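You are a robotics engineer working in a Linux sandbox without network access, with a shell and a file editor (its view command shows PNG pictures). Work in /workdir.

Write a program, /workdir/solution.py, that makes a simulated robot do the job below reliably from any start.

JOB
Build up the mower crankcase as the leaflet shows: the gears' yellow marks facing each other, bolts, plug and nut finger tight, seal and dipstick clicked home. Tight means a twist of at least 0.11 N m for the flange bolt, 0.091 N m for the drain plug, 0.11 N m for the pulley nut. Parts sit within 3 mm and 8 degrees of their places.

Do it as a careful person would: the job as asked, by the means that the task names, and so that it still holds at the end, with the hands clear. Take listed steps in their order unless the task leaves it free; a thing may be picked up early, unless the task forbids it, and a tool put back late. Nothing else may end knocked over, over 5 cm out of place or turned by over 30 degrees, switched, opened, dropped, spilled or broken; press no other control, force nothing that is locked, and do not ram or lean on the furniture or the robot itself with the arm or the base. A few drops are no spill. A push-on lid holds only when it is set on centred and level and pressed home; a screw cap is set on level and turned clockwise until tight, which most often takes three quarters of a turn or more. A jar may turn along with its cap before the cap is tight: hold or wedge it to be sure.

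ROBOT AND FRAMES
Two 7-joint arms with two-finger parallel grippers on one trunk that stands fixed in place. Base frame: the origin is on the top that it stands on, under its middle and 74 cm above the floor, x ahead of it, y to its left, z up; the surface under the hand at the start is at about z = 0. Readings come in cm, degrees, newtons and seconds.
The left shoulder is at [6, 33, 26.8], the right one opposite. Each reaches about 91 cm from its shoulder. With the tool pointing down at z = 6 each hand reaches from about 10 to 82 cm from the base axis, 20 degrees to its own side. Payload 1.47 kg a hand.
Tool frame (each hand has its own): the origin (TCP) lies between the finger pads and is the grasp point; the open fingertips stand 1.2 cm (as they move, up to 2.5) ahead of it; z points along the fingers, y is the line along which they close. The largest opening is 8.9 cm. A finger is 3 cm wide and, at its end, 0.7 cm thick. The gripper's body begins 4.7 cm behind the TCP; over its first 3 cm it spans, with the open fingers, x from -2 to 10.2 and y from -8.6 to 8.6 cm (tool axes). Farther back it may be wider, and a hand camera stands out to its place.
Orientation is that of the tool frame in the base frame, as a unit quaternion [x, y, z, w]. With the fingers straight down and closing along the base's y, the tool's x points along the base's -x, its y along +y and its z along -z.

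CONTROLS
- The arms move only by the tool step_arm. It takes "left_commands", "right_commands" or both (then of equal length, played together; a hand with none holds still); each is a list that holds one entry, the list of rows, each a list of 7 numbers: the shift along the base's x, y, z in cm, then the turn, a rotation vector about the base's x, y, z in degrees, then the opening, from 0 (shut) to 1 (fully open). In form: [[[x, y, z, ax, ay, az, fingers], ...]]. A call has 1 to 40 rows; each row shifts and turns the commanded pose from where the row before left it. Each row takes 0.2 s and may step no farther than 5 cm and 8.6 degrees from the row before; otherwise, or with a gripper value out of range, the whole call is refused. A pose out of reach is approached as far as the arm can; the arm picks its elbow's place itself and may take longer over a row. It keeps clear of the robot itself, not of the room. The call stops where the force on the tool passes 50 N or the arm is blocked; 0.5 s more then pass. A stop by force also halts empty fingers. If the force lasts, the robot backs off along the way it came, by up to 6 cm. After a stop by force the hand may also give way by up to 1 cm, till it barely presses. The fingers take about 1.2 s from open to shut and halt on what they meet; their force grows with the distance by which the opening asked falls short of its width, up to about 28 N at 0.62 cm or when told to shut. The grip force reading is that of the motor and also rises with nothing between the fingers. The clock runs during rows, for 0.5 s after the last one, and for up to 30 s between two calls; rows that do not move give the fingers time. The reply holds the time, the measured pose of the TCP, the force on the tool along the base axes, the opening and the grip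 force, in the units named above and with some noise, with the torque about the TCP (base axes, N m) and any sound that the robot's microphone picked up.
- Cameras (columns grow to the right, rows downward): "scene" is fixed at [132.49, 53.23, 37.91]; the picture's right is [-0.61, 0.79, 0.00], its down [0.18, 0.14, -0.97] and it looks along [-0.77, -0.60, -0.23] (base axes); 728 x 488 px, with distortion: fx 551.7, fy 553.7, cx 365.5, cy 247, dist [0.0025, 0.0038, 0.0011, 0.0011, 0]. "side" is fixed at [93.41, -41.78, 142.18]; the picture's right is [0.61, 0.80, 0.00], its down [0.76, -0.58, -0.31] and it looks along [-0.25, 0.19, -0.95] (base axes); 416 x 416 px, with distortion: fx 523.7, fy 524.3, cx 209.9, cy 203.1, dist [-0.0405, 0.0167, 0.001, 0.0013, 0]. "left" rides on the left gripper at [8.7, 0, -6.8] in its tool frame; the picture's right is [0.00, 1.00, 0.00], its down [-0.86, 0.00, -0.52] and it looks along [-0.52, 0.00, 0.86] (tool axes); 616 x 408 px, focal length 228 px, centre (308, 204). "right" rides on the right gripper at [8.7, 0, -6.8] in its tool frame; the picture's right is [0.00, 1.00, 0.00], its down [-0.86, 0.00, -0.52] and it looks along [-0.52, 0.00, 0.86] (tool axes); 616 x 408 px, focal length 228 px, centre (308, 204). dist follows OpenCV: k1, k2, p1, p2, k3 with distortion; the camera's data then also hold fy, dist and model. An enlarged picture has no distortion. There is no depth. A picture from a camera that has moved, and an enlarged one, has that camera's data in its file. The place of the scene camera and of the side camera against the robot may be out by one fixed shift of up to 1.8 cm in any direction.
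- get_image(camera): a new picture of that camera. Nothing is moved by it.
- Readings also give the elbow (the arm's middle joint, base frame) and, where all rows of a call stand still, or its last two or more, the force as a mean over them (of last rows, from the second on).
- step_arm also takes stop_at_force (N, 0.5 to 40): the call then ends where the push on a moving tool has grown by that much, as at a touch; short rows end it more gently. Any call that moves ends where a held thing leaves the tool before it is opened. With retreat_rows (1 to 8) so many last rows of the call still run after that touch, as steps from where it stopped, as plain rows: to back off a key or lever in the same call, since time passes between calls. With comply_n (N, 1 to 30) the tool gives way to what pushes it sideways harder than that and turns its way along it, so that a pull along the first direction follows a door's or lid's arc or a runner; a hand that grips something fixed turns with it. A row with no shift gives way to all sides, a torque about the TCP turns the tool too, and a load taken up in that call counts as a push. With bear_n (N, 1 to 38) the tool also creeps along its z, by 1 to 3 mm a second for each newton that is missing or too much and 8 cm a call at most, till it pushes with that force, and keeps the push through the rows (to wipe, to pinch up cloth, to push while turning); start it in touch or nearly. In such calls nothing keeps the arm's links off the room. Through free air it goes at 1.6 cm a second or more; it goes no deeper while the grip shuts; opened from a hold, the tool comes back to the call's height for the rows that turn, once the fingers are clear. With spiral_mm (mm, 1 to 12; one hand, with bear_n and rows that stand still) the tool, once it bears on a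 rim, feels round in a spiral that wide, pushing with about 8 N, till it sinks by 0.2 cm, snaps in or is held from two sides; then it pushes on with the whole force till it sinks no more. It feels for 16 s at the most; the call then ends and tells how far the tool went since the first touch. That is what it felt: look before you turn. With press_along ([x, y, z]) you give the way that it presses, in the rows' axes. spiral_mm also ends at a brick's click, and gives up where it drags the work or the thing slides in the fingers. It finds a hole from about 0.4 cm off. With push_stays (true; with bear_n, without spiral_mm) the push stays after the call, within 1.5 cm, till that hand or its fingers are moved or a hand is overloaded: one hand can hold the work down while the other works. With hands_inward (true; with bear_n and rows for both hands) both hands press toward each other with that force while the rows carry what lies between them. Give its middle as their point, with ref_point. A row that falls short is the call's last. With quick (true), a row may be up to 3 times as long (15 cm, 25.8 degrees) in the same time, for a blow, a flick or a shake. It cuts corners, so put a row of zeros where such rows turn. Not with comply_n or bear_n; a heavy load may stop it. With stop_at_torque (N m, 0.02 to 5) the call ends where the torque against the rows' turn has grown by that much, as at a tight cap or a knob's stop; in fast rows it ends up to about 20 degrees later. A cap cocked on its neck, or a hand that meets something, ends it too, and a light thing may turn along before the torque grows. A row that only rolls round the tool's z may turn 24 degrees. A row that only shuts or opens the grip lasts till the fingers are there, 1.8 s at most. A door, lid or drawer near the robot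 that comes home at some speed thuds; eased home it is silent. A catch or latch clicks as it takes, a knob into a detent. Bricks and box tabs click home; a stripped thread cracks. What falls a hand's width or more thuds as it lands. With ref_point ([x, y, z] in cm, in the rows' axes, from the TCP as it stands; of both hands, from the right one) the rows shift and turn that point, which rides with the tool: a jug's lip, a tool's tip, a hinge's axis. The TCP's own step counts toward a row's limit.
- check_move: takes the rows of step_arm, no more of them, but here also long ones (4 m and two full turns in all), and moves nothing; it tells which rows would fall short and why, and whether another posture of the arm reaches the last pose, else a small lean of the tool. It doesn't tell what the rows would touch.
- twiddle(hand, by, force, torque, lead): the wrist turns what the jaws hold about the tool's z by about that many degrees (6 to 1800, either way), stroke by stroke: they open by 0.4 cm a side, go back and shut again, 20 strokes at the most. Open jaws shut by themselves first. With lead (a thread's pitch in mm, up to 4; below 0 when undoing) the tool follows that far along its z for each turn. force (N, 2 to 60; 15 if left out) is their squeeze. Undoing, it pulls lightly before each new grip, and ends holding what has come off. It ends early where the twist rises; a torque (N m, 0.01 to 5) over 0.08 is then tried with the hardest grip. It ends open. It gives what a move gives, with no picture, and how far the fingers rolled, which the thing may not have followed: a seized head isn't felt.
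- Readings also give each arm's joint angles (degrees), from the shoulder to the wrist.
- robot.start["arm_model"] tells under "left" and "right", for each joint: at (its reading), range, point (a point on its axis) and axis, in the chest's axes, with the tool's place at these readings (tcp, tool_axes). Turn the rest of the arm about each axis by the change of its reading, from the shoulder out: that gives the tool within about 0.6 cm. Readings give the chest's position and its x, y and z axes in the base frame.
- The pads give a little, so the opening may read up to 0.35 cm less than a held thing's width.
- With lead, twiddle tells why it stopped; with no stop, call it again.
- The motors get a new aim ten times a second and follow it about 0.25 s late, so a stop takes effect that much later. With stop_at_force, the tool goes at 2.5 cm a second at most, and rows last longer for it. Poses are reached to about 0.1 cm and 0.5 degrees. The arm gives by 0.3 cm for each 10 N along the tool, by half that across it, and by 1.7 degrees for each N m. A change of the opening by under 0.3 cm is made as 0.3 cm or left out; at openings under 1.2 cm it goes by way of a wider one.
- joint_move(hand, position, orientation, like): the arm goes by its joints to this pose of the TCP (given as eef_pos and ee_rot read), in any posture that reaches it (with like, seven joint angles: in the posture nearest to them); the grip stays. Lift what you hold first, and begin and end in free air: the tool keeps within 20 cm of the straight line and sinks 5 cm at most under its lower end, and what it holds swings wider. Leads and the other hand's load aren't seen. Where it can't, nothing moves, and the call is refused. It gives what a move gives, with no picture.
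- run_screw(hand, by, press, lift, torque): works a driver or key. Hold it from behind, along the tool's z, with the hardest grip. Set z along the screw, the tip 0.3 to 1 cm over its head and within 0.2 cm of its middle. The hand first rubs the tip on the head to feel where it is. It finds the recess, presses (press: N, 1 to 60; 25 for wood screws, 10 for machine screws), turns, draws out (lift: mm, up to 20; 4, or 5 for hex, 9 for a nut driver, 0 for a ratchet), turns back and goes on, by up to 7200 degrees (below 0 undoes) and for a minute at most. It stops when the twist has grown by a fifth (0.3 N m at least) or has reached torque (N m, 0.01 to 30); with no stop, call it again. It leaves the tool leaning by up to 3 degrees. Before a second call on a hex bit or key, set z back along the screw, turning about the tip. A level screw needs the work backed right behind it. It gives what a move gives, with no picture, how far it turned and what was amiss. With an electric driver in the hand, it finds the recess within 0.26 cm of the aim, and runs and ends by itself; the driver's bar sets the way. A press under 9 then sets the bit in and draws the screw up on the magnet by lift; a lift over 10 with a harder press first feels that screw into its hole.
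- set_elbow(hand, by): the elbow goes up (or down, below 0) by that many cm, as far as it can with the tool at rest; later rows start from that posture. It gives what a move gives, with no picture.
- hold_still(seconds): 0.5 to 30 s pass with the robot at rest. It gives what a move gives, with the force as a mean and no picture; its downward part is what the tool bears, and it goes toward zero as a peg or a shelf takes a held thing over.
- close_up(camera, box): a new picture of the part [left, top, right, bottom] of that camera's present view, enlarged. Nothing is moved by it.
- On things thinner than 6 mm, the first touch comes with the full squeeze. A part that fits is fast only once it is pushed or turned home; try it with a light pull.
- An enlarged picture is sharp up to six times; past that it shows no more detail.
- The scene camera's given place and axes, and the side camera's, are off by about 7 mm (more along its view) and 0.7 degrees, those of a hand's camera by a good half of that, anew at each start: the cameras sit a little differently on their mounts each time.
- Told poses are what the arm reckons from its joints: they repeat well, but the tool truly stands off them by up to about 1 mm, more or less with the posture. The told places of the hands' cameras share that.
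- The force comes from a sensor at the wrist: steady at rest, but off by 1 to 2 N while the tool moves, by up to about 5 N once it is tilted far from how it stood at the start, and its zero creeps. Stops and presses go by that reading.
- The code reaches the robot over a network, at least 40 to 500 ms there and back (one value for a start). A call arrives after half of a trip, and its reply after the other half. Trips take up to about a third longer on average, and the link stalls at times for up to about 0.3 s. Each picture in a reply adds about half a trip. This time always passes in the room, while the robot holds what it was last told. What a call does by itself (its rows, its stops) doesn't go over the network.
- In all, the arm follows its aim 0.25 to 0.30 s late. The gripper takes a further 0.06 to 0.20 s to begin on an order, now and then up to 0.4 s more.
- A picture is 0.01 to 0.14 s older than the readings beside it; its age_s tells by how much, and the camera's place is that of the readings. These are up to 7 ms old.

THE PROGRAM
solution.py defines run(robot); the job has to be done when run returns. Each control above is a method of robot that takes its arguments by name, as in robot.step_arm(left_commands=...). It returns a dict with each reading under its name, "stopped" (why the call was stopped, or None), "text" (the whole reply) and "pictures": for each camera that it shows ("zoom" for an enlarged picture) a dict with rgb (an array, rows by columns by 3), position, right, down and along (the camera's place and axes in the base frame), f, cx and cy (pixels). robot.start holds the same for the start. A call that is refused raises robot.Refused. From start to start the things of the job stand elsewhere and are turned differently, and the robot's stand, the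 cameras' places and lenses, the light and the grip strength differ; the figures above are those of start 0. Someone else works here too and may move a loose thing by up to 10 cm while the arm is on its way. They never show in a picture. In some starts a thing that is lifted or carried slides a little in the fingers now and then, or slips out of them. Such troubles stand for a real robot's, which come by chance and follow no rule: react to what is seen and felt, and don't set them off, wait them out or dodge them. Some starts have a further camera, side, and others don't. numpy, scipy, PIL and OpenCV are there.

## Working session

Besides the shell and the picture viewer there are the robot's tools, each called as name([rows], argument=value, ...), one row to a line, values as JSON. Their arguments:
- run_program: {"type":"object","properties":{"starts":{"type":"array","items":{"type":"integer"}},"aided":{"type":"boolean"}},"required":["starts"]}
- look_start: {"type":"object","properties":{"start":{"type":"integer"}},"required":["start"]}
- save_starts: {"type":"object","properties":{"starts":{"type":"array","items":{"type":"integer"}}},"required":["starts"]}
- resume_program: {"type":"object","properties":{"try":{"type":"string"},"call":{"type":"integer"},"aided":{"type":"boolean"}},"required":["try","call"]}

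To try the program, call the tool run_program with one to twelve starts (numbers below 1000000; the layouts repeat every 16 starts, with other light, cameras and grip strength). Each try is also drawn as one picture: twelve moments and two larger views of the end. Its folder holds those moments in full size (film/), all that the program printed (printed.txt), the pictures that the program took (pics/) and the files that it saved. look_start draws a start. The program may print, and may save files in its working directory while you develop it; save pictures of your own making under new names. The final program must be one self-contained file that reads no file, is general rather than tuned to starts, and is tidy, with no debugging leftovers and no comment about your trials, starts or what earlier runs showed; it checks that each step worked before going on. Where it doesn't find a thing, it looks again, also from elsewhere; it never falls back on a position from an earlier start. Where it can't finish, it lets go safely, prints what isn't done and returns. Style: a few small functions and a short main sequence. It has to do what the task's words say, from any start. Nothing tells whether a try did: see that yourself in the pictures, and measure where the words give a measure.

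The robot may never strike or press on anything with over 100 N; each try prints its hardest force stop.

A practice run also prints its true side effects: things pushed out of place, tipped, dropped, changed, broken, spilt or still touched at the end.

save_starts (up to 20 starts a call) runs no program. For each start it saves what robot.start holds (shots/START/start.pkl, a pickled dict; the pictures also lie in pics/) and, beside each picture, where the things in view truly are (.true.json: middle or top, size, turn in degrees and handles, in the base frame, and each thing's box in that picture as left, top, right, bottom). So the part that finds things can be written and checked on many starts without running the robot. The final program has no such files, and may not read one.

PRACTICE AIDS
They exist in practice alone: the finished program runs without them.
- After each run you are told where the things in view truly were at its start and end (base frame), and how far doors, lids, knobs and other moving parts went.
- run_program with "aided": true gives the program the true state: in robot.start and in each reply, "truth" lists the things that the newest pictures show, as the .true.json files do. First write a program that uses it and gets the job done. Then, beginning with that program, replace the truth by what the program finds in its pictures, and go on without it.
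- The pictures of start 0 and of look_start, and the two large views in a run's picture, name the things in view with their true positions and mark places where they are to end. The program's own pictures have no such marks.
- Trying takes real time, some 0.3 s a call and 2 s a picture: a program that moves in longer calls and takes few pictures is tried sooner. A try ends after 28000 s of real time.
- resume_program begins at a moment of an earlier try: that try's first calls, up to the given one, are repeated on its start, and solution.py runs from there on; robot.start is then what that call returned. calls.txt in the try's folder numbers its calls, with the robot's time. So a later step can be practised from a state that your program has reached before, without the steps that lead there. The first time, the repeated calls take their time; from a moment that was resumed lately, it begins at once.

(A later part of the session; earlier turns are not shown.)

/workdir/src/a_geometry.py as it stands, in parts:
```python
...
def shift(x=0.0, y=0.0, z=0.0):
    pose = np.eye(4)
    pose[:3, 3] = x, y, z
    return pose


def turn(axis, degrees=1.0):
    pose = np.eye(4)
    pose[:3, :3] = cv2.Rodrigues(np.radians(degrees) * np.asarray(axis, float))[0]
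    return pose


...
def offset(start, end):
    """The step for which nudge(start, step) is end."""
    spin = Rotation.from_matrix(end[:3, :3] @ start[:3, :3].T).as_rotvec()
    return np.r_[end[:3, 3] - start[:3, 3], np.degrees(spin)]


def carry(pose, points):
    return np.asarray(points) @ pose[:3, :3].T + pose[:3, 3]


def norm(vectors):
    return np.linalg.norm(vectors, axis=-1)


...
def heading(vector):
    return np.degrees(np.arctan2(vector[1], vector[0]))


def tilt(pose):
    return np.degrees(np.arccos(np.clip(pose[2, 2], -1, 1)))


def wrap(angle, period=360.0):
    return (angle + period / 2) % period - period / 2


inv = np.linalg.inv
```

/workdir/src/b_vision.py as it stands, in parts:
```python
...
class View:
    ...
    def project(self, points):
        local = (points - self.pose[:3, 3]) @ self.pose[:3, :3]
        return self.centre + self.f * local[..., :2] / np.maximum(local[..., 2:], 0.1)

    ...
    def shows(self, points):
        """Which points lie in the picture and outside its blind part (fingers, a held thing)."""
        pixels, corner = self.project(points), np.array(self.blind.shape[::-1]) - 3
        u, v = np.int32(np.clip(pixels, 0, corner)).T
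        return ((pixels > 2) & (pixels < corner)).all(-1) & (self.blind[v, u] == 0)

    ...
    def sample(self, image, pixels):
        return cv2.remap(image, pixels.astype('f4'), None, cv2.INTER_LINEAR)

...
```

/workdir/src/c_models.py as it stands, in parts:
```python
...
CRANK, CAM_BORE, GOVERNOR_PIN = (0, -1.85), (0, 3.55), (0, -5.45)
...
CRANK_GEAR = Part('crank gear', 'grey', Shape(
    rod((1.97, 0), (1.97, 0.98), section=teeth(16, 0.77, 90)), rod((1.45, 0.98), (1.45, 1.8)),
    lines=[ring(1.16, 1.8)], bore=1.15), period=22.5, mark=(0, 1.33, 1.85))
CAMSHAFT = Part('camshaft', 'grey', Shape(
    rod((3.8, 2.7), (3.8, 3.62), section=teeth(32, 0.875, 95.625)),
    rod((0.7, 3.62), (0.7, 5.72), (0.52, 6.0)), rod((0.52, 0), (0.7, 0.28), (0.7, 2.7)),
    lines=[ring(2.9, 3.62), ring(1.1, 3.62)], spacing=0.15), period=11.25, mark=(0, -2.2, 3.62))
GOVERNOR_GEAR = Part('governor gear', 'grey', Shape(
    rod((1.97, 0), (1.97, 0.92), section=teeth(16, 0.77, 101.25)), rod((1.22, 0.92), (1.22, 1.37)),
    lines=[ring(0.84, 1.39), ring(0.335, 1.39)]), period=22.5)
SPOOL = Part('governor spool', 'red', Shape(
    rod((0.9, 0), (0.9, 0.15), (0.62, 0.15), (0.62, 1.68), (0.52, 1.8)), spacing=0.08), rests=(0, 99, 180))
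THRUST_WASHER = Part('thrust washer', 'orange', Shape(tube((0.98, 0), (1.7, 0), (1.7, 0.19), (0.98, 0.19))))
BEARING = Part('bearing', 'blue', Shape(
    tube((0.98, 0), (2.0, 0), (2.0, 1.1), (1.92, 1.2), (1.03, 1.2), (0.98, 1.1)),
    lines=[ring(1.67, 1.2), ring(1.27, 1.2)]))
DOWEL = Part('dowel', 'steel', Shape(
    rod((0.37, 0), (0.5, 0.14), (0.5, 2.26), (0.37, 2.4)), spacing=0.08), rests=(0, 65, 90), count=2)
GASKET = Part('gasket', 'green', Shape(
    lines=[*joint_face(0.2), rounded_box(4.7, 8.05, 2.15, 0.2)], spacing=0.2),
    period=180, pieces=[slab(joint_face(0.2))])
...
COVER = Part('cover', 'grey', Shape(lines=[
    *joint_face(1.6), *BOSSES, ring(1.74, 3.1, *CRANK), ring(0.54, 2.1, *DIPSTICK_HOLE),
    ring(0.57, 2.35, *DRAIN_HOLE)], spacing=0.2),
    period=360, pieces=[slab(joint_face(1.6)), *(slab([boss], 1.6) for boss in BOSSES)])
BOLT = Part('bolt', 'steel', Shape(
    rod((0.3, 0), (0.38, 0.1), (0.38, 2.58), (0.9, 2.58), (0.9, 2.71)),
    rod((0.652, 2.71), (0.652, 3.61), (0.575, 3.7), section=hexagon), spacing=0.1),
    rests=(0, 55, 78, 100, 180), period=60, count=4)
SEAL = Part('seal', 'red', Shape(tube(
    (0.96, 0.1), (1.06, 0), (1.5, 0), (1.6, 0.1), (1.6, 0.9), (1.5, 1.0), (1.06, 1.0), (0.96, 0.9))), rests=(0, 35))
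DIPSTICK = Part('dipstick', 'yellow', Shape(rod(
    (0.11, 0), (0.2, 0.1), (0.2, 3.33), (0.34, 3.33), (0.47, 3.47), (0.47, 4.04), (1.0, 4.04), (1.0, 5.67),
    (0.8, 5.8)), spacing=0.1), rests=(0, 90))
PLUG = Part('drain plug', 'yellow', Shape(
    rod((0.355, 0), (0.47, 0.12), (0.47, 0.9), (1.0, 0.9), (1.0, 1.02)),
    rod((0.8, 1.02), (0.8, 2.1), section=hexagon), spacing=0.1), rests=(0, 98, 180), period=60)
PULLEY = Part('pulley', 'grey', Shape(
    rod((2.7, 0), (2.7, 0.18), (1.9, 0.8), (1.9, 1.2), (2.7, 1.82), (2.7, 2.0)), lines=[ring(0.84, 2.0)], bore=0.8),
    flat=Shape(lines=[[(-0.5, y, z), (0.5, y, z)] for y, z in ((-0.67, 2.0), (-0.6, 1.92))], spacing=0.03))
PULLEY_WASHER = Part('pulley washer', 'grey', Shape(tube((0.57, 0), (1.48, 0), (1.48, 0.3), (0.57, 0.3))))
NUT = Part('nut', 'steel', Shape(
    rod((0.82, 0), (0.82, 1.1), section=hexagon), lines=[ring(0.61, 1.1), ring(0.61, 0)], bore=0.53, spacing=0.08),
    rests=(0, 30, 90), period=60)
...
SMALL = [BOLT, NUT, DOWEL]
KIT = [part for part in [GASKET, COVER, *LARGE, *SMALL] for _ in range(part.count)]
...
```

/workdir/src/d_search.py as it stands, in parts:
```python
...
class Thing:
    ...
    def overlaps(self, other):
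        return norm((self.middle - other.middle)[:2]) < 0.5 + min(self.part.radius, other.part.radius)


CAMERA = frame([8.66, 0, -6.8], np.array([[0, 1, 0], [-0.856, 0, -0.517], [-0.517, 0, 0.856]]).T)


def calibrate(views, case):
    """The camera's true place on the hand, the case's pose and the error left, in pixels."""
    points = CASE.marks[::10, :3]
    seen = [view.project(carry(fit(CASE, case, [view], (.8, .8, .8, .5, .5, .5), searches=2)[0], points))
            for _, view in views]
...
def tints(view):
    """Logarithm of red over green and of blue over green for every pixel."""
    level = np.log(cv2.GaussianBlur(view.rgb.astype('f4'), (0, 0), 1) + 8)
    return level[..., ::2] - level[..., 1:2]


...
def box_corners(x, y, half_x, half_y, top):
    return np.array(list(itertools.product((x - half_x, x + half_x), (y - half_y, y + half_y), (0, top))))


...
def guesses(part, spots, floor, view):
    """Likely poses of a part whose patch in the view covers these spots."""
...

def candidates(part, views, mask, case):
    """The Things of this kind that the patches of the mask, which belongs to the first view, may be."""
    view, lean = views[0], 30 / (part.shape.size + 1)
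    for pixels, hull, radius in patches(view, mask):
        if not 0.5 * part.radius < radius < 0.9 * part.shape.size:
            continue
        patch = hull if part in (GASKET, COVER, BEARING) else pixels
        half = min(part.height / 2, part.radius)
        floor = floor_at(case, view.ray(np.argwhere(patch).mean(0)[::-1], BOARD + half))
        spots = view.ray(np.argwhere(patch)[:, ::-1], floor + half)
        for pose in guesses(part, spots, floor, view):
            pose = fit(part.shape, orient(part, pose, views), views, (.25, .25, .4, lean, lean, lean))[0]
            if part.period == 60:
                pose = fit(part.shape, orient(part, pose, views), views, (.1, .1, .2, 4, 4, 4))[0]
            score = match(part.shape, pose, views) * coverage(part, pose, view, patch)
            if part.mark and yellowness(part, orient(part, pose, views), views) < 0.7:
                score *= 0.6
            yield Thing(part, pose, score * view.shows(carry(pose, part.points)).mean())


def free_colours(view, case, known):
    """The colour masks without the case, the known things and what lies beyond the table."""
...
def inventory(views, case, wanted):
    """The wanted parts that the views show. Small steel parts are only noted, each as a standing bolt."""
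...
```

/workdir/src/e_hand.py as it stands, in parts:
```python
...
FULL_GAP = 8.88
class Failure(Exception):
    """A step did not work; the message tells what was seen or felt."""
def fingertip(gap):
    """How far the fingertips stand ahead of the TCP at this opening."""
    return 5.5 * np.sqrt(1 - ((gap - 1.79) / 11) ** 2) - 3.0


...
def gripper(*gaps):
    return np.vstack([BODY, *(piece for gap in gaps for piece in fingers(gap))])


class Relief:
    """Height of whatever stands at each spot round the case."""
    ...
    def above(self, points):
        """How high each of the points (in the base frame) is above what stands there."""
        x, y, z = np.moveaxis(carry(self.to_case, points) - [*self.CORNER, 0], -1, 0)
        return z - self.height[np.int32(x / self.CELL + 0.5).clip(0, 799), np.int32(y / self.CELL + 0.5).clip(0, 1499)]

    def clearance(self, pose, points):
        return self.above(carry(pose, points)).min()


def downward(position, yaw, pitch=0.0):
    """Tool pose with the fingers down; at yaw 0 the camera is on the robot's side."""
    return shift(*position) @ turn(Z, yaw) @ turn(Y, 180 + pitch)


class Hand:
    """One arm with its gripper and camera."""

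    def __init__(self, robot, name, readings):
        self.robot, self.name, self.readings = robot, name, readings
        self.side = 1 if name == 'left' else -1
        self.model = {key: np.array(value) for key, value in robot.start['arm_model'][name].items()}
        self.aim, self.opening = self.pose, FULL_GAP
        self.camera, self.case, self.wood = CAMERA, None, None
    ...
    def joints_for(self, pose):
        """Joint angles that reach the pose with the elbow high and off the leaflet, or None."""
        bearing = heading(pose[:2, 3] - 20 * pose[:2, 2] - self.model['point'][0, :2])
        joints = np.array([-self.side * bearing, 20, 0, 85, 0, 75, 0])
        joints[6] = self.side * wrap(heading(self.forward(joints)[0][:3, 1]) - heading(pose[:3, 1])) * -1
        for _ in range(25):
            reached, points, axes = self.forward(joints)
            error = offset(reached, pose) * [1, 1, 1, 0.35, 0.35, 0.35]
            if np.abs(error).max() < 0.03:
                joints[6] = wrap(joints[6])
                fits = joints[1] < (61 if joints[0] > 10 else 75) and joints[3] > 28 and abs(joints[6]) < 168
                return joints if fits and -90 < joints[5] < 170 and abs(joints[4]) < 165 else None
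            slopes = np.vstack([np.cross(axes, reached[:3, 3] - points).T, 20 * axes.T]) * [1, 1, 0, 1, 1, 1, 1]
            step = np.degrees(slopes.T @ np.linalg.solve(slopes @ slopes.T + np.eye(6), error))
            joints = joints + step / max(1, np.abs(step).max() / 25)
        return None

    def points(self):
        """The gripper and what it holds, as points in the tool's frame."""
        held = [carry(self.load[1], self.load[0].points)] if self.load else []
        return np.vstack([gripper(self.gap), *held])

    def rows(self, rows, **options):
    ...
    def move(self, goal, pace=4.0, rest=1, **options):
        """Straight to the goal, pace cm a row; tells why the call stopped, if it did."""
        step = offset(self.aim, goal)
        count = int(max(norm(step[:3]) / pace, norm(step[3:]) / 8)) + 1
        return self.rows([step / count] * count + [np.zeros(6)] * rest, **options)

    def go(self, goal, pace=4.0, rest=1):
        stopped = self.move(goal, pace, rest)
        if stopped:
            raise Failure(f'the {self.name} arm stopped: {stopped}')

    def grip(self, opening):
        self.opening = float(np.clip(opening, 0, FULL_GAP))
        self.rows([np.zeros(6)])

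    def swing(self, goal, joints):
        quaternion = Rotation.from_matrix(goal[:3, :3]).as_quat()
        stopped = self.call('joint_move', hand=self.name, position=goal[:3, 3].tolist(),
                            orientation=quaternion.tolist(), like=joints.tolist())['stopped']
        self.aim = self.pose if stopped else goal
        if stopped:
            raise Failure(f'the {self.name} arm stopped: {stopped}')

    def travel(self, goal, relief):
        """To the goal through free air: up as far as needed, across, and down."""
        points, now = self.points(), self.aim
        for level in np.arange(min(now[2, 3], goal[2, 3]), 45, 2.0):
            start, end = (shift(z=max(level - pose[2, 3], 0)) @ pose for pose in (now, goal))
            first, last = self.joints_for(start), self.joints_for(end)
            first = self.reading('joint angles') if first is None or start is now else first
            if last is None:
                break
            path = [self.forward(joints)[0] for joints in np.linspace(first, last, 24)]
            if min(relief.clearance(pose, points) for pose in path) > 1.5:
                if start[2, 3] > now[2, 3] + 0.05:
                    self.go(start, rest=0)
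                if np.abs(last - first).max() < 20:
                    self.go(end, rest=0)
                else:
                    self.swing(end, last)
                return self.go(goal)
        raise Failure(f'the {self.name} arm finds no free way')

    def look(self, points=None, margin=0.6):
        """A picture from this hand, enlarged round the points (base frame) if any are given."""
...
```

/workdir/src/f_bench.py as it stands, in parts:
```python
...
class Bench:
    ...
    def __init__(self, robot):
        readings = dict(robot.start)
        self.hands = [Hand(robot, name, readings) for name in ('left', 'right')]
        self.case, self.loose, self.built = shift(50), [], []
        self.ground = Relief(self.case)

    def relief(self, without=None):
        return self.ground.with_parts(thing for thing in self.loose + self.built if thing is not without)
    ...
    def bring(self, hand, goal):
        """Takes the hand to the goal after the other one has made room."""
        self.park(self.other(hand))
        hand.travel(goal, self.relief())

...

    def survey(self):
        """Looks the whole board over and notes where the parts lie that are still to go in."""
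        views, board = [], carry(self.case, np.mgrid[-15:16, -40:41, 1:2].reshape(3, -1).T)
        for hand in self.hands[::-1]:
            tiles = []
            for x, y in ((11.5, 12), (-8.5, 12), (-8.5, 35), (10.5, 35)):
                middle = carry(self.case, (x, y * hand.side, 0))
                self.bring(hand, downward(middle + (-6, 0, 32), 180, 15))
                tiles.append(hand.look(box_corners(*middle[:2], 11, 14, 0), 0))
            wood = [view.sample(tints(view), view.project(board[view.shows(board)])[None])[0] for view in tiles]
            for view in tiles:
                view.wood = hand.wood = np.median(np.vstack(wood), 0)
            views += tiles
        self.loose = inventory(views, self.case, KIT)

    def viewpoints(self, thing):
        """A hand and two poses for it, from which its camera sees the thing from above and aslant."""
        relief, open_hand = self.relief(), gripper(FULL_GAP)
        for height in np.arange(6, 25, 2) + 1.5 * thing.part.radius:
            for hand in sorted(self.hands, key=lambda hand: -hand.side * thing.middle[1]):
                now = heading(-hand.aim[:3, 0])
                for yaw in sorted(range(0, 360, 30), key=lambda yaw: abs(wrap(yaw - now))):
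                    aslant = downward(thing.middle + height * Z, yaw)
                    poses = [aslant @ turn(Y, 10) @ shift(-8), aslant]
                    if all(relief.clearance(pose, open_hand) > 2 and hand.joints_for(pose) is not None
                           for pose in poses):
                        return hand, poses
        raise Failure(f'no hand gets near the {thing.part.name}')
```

```bash
cd /workdir; python3 - <<'EOF'
s=open('src/e_hand.py').read()
s=s.replace("fits = joints[1] < (61 if joints[0] > 10 else 75) and","fits = joints[1] < (58.5 if joints[0] > -8 else 75) and")
s=s.replace('''    def clearance(self, pose, points):
        return self.above(carry(pose, points)).min()
''','''    def clearance(self, pose, points):
        return self.above(carry(pose, points)).min()

    def leeway(self, pose, points):
        """How far, up to 0.8, the points at this pose may stray sideways and stay clear; below 0 if they touch."""
        free = -1
        for reach in (0, 0.1, 0.2, 0.35, 0.55, 0.8):
            if min(self.clearance(shift(*reach * way) @ pose, points) for way in (X, Y, -X, -Y)) < 0.05:
                break
            free = reach
        return free

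    def grown(self, margin):
        relief = copy.copy(self)
        relief.height = cv2.dilate(self.height, np.ones((2 * round(margin / self.CELL) + 1,) * 2))
        return relief
''')
s=s.replace('''        points, now = self.points(), self.aim
        for level''','''        points, now, relief = self.points(), self.aim, relief.grown(0.8)
        for level''')
s=s.replace("np.linspace(first, last, 24)]","np.linspace(first, last, 40)]")
s=s.replace("for pose in path) > 1.5:","for pose in path) > 1.0:")
s=s.replace('''        held = [carry(self.load[1], self.load[0].points)] if self.load else []
        return np.vstack([gripper(self.gap), *held])
''','''        return np.vstack([gripper(self.gap), *([self.load.points] if self.load else [])])
''')
s=s.replace('''    def grip(self, opening):''','''    def feel(self, goal, force=6):
        """Slowly to the goal or to the first touch; tells how far from the goal it ended."""
        self.move(goal, 0.45, stop_at_force=force)
        return norm(offset(self.pose, goal)[:3])

    def grip(self, opening):''')
s=s.replace('''    def swing(self''','''    def back_off(self, distance):
        self.go(self.aim @ shift(z=-distance), 1.5, rest=0)

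    def swing(self''')
open('src/e_hand.py','w').write(s)

s=open('src/f_bench.py').read()
i=s.index('    def survey(self)')
s=s[:i]+'''    def survey(self):
        """Looks the whole board over, each time from other places, and notes where the loose parts lie."""
        views, board = [], carry(self.case, np.mgrid[-15:16, -40:41, 1:2].reshape(3, -1).T)
        stray = next(self.strays)
        for hand in sorted(self.hands, key=lambda hand: abs(hand.aim[1, 3])):
            tiles = []
            for x, y in ((11, 11), (-8, 11), (-8, 35), (10, 35)):
                middle = carry(self.case, (x + stray, (y + stray) * hand.side, 0))
                self.bring(hand, downward(middle + (-7, 0, 32), 180, 15))
                tiles.append(hand.look(box_corners(*middle[:2], 12, 15, 0), 0))
            wood = [view.sample(tints(view), view.project(board[view.shows(board)])[None])[0] for view in tiles]
            for view in tiles:
                view.wood = hand.wood = np.median(np.vstack(wood), 0)
            views += tiles
        wanted = [part for part in KIT if sum(thing.part is part for thing in self.built) < part.count]
        self.loose = inventory(views, self.case, wanted)

    def viewpoints(self, thing):
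        """A hand and two poses for it, from which its camera sees the thing from above and aslant."""
        relief, around, open_hand = self.relief(), self.relief(thing), gripper(FULL_GAP)
        tops = thing.points[thing.points[:, 2] > thing.middle[2]][::5]

        def hidden(hand, pose):
            sight = np.linspace(tops, (pose @ hand.camera)[None, :3, 3], 60)[3:]
            return (around.above(sight) < 0).any(0).mean()

        for height, hiding in itertools.product(np.arange(6, 25, 2) + 1.5 * thing.part.radius, (0.1, 0.4)):
            for hand in sorted(self.hands, key=lambda hand: -hand.side * thing.middle[1]):
                now = heading(-hand.aim[:3, 0])
                for yaw in sorted(range(0, 360, 30), key=lambda yaw: abs(wrap(yaw - now))):
                    aslant = downward(thing.middle + height * Z, yaw)
                    poses = [aslant @ turn(Y, 10) @ shift(-8), aslant]
                    if all(relief.clearance(pose, open_hand) > 2 and hidden(hand, pose) < hiding + 0.1 * thing.vague
                           and hand.joints_for(pose) is not None for pose in poses):
                        return hand, poses
        raise Failure(f'no hand gets near the {thing.part.name}')

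    def inspect(self, thing):
        """Replaces a loose thing by what a close look from two sides shows there, if anything."""
        hand, poses = self.viewpoints(thing)
        views = []
        for pose in poses:
            self.bring(hand, pose)
            views.append(hand.look(thing.points, 2.5))
        self.loose.remove(thing)
        masks = free_colours(views[0], self.case, [other for other in self.loose if other.part not in SMALL])
        seen = [found for part in (SMALL if thing.vague else [thing.part])
                for found in candidates(part, views, masks[part.colour], hand.case, thing.pose)]
        seen = [found for found in seen if norm((found.middle - thing.middle)[:2]) < 2.5 and found.score > 0.33]
        if seen:
            best = max(seen, key=lambda found: found.score - 0.03 * norm((found.middle - thing.middle)[:2]))
            self.loose = [other for other in self.loose if not other.same(best)] + [best]
            return best
        return None

    def find(self, part):
        """A loose part of this kind, freshly seen, with its neighbours known."""
        for _ in range(3):
            while True:
                likely = [thing for thing in self.loose if (part in SMALL if thing.vague else thing.part is part)]
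                if not likely:
                    break
                found = self.inspect(max(likely, key=lambda thing: thing.score))
                if found and found.part is part:
                    for other in [other for other in self.loose if other.vague and other.gap_to(found) < 2.5]:
                        if other in self.loose:
                            self.inspect(other)
                    return min((thing for thing in self.loose if thing.part is part and not thing.vague),
                               key=lambda thing: norm(thing.middle - found.middle))
            self.survey()
        raise Failure(f'the {part.name} is nowhere to be seen')
'''
s=s.replace('''        self.ground = Relief(self.case)

    def relief''','''        self.ground, self.strays = Relief(self.case), itertools.cycle((0, -3, 1.5))

    def relief''')
open('src/f_bench.py','w').write(s)

s=open('src/d_search.py').read()
s=s.replace('''        return norm((self.middle - other.middle)[:2]) < 0.5 + min(self.part.radius, other.part.radius)
''','''        return norm((self.middle - other.middle)[:2]) < 0.5 + min(self.part.radius, other.part.radius)

    def gap_to(self, other):
        """From this thing's middle to the other's nearest point, seen from above."""
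        return norm((other.points - self.middle)[:, :2]).min()

    def same(self, other):
        """Whether the other thing, which is well seen, is what was taken for this one."""
        return self.gap_to(other) < 0.6 if self.vague else self.part is other.part and self.overlaps(other)
''')
s=s.replace('''def candidates(part, views, mask, case):
    """The Things of this kind that the patches of the mask, which belongs to the first view, may be."""''','''def candidates(part, views, mask, case, *likely):
    """The Things of this kind that the patches of the mask, which belongs to the first view, may be."""''')
s=s.replace("        for pose in guesses(part, spots, floor, view):","        for pose in [*likely, *guesses(part, spots, floor, view)]:")
open('src/d_search.py','w').write(s)
EOF
cat > src/g_grasps.py <<'EOF'


# ---------------------------------------------------------------- grasps

class Grasp:
    """Where the tool stands in a part's frame, the width that it closes on, and how poor a hold that is."""

    def __init__(self, tool, width, cost=0.0):
        self.tool, self.width, self.cost = tool, width, cost


ROUND, FLATS = range(0, 360, 15), range(0, 360, 60)
# From above: the width, the lowest and the highest place for the fingertips, and the tool's yaws.
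HANDLES = {
    CRANK_GEAR: (2.9, 1.1, 1.3, ROUND), CAMSHAFT: (1.4, 4.2, 4.8, ROUND), SPOOL: (1.24, 0.5, 1.0, ROUND),
    GOVERNOR_GEAR: (3.9, 0.25, 0.5, np.arange(0, 360, 22.5)), THRUST_WASHER: (3.4, -0.3, 0.08, ROUND),
    BEARING: (4.0, 0.6, 0.75, ROUND), DOWEL: (1.0, 1.5, 1.7, ROUND), GASKET: (0.72, -0.25, 0.08, (90, 270)),
    COVER: (4.4, 2.0, 2.3, (0, 180)), BOLT: (1.3, 2.9, 3.05, FLATS), SEAL: (3.2, 0.4, 0.55, ROUND),
    DIPSTICK: (2.0, 4.5, 5.0, ROUND), PLUG: (1.6, 1.25, 1.5, FLATS), PULLEY: (5.4, 0.15, 1.3, ROUND),
    PULLEY_WASHER: (2.96, -0.2, 0.08, ROUND), NUT: (1.64, 0.3, 0.55, FLATS)}
GRIP_PLACES = {GASKET: [(-5.06, 1.4), (5.06, -1.4)], COVER: [CRANK]}
# By the lower end, which leaves the top to the other hand: the width and how far up the pads may come.
STEMS = {BOLT: (0.76, 2.45), DOWEL: (1.0, 1.2), DIPSTICK: (0.4, 3.25), PLUG: (0.94, 0.78), SPOOL: (1.8, 0.7)}


def top_grasps(part):
    width, lowest, highest, yaws = HANDLES[part]
    for place, yaw, share in itertools.product(GRIP_PLACES.get(part, [(0, 0)]), yaws, (0, 0.5, 1)):
        tips = lowest + share * (highest - lowest)
        yield Grasp(downward((*place, tips + fingertip(width)), yaw), width, 0.6 * share)


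def stem_grasps(thing):
    """Grasps by the lower end of a part that lies on its side, with its top away from the camera, or on its head."""
    (width, station), lean = STEMS[thing.part], tilt(thing.pose)
    if lean > 150:
        for yaw in ROUND:
            yield Grasp(turn(Z, yaw) @ shift(z=station - fingertip(width)), width)
    for angle, depth in itertools.product({max(lean, 72), 72, 81, 90, 100, 110}, (0.8, 0.6, 0.45, 0.3, 0.2)):
        margin = 1.55 + thing.part.radius * abs(np.tan(np.radians(angle - 90)))
        if abs(angle - lean) < 35 and angle < 115:
            tool = downward((0, 0, station), heading(-thing.pose[2, :2]), -angle) @ turn(Z, 180)
            yield Grasp(tool @ shift(margin, 0, depth - fingertip(width)), width,
                        0.01 * abs(angle - 90) + 0.005 * abs(angle - lean) + 0.25 / depth)


def loose_grasps(thing):
    """Any grasps from above, good enough to lay a part elsewhere."""
    along = heading(thing.pose[:3, 2])
    for yaw, slide, depth in itertools.product(ROUND, np.arange(-2.5, 2.6, 0.5), (0.15, 0.4, 0.7, 1.0, 1.4)):
        tool = downward((*thing.middle[:2], thing.points[:, 2].max() - 0.4 - depth), along + yaw) @ shift(slide)
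        x, y, z = carry(inv(tool), thing.points).T
        held = y[(np.abs(x) < 1.2) & (z < -0.1)]
        if len(held) > 5 and np.ptp(held) < FULL_GAP - 1:
            tool = tool @ shift(0, (held.min() + held.max()) / 2, -fingertip(np.ptp(held)))
            cost = 0.03 * abs(wrap(yaw, 90)) + 0.3 * abs(slide) + 0.2 / depth + 0.1 * np.ptp(held)
            yield Grasp(inv(thing.pose) @ tool, np.ptp(held), cost)


def strain(hand, pose):
    """How awkward it is for the arm to stand here and a little higher; infinite if it cannot."""
    joints = hand.joints_for(pose)
    if joints is None or hand.joints_for(shift(z=5) @ pose) is None:
        return np.inf
    return 0.02 * max(joints[1] - 45, 0) + 0.002 * abs(joints[6]) + 0.02 * max(abs(joints[6]) - 150, 0)


def pick_options(bench, thing, grasps, hands):
    """The grasps that have room round the thing, each with a hand and an opening, the best first."""
    relief, options = bench.relief(thing), []
    for grasp in grasps:
        pose = thing.pose @ grasp.tool
        for spare in (1.4, 0.9, 0.5):
            room = relief.leeway(pose, gripper(grasp.width + spare, grasp.width)) if tilt(pose) > 130 else -1
            if room >= 0:
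                options.append((grasp.cost + 0.12 / (min(room, spare / 2) + 0.04), grasp, grasp.width + spare))
    best = {}
    for cost, grasp, opening in sorted(options, key=lambda option: option[0]):
        best.setdefault(grasp, (cost, opening))
    options = [(cost + strain(hand, thing.pose @ grasp.tool), hand, grasp, opening)
               for grasp, (cost, opening) in itertools.islice(best.items(), 80) for hand in hands]
    return sorted((option for option in options if option[0] < np.inf), key=lambda option: option[0])


def placing(bench, hand, seat, grasp):
    """The best way for this hand to seat a part held so: its cost, the part's pose, and how far it has to drop."""
    relief, points, options = bench.relief(), gripper(grasp.width + 0.6, grasp.width), []
    for pose in seat.poses(hand.case):
        tool = pose @ grasp.tool
        drop = max(0.1 - relief.grown(0.1).clearance(tool, points), 0)
        room = relief.leeway(shift(z=drop) @ tool, points)
        options.append((drop + 0.1 / (max(room, 0) + 0.1), pose, drop))
    options = [(cost + strain(hand, shift(z=seat.entry - pose[2, 3]) @ pose @ grasp.tool), pose, drop)
               for cost, pose, drop in options if drop < seat.drop]
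    return min(options, key=lambda option: option[0], default=(np.inf, None, 0))
EOF
```

```text
(no output)
```

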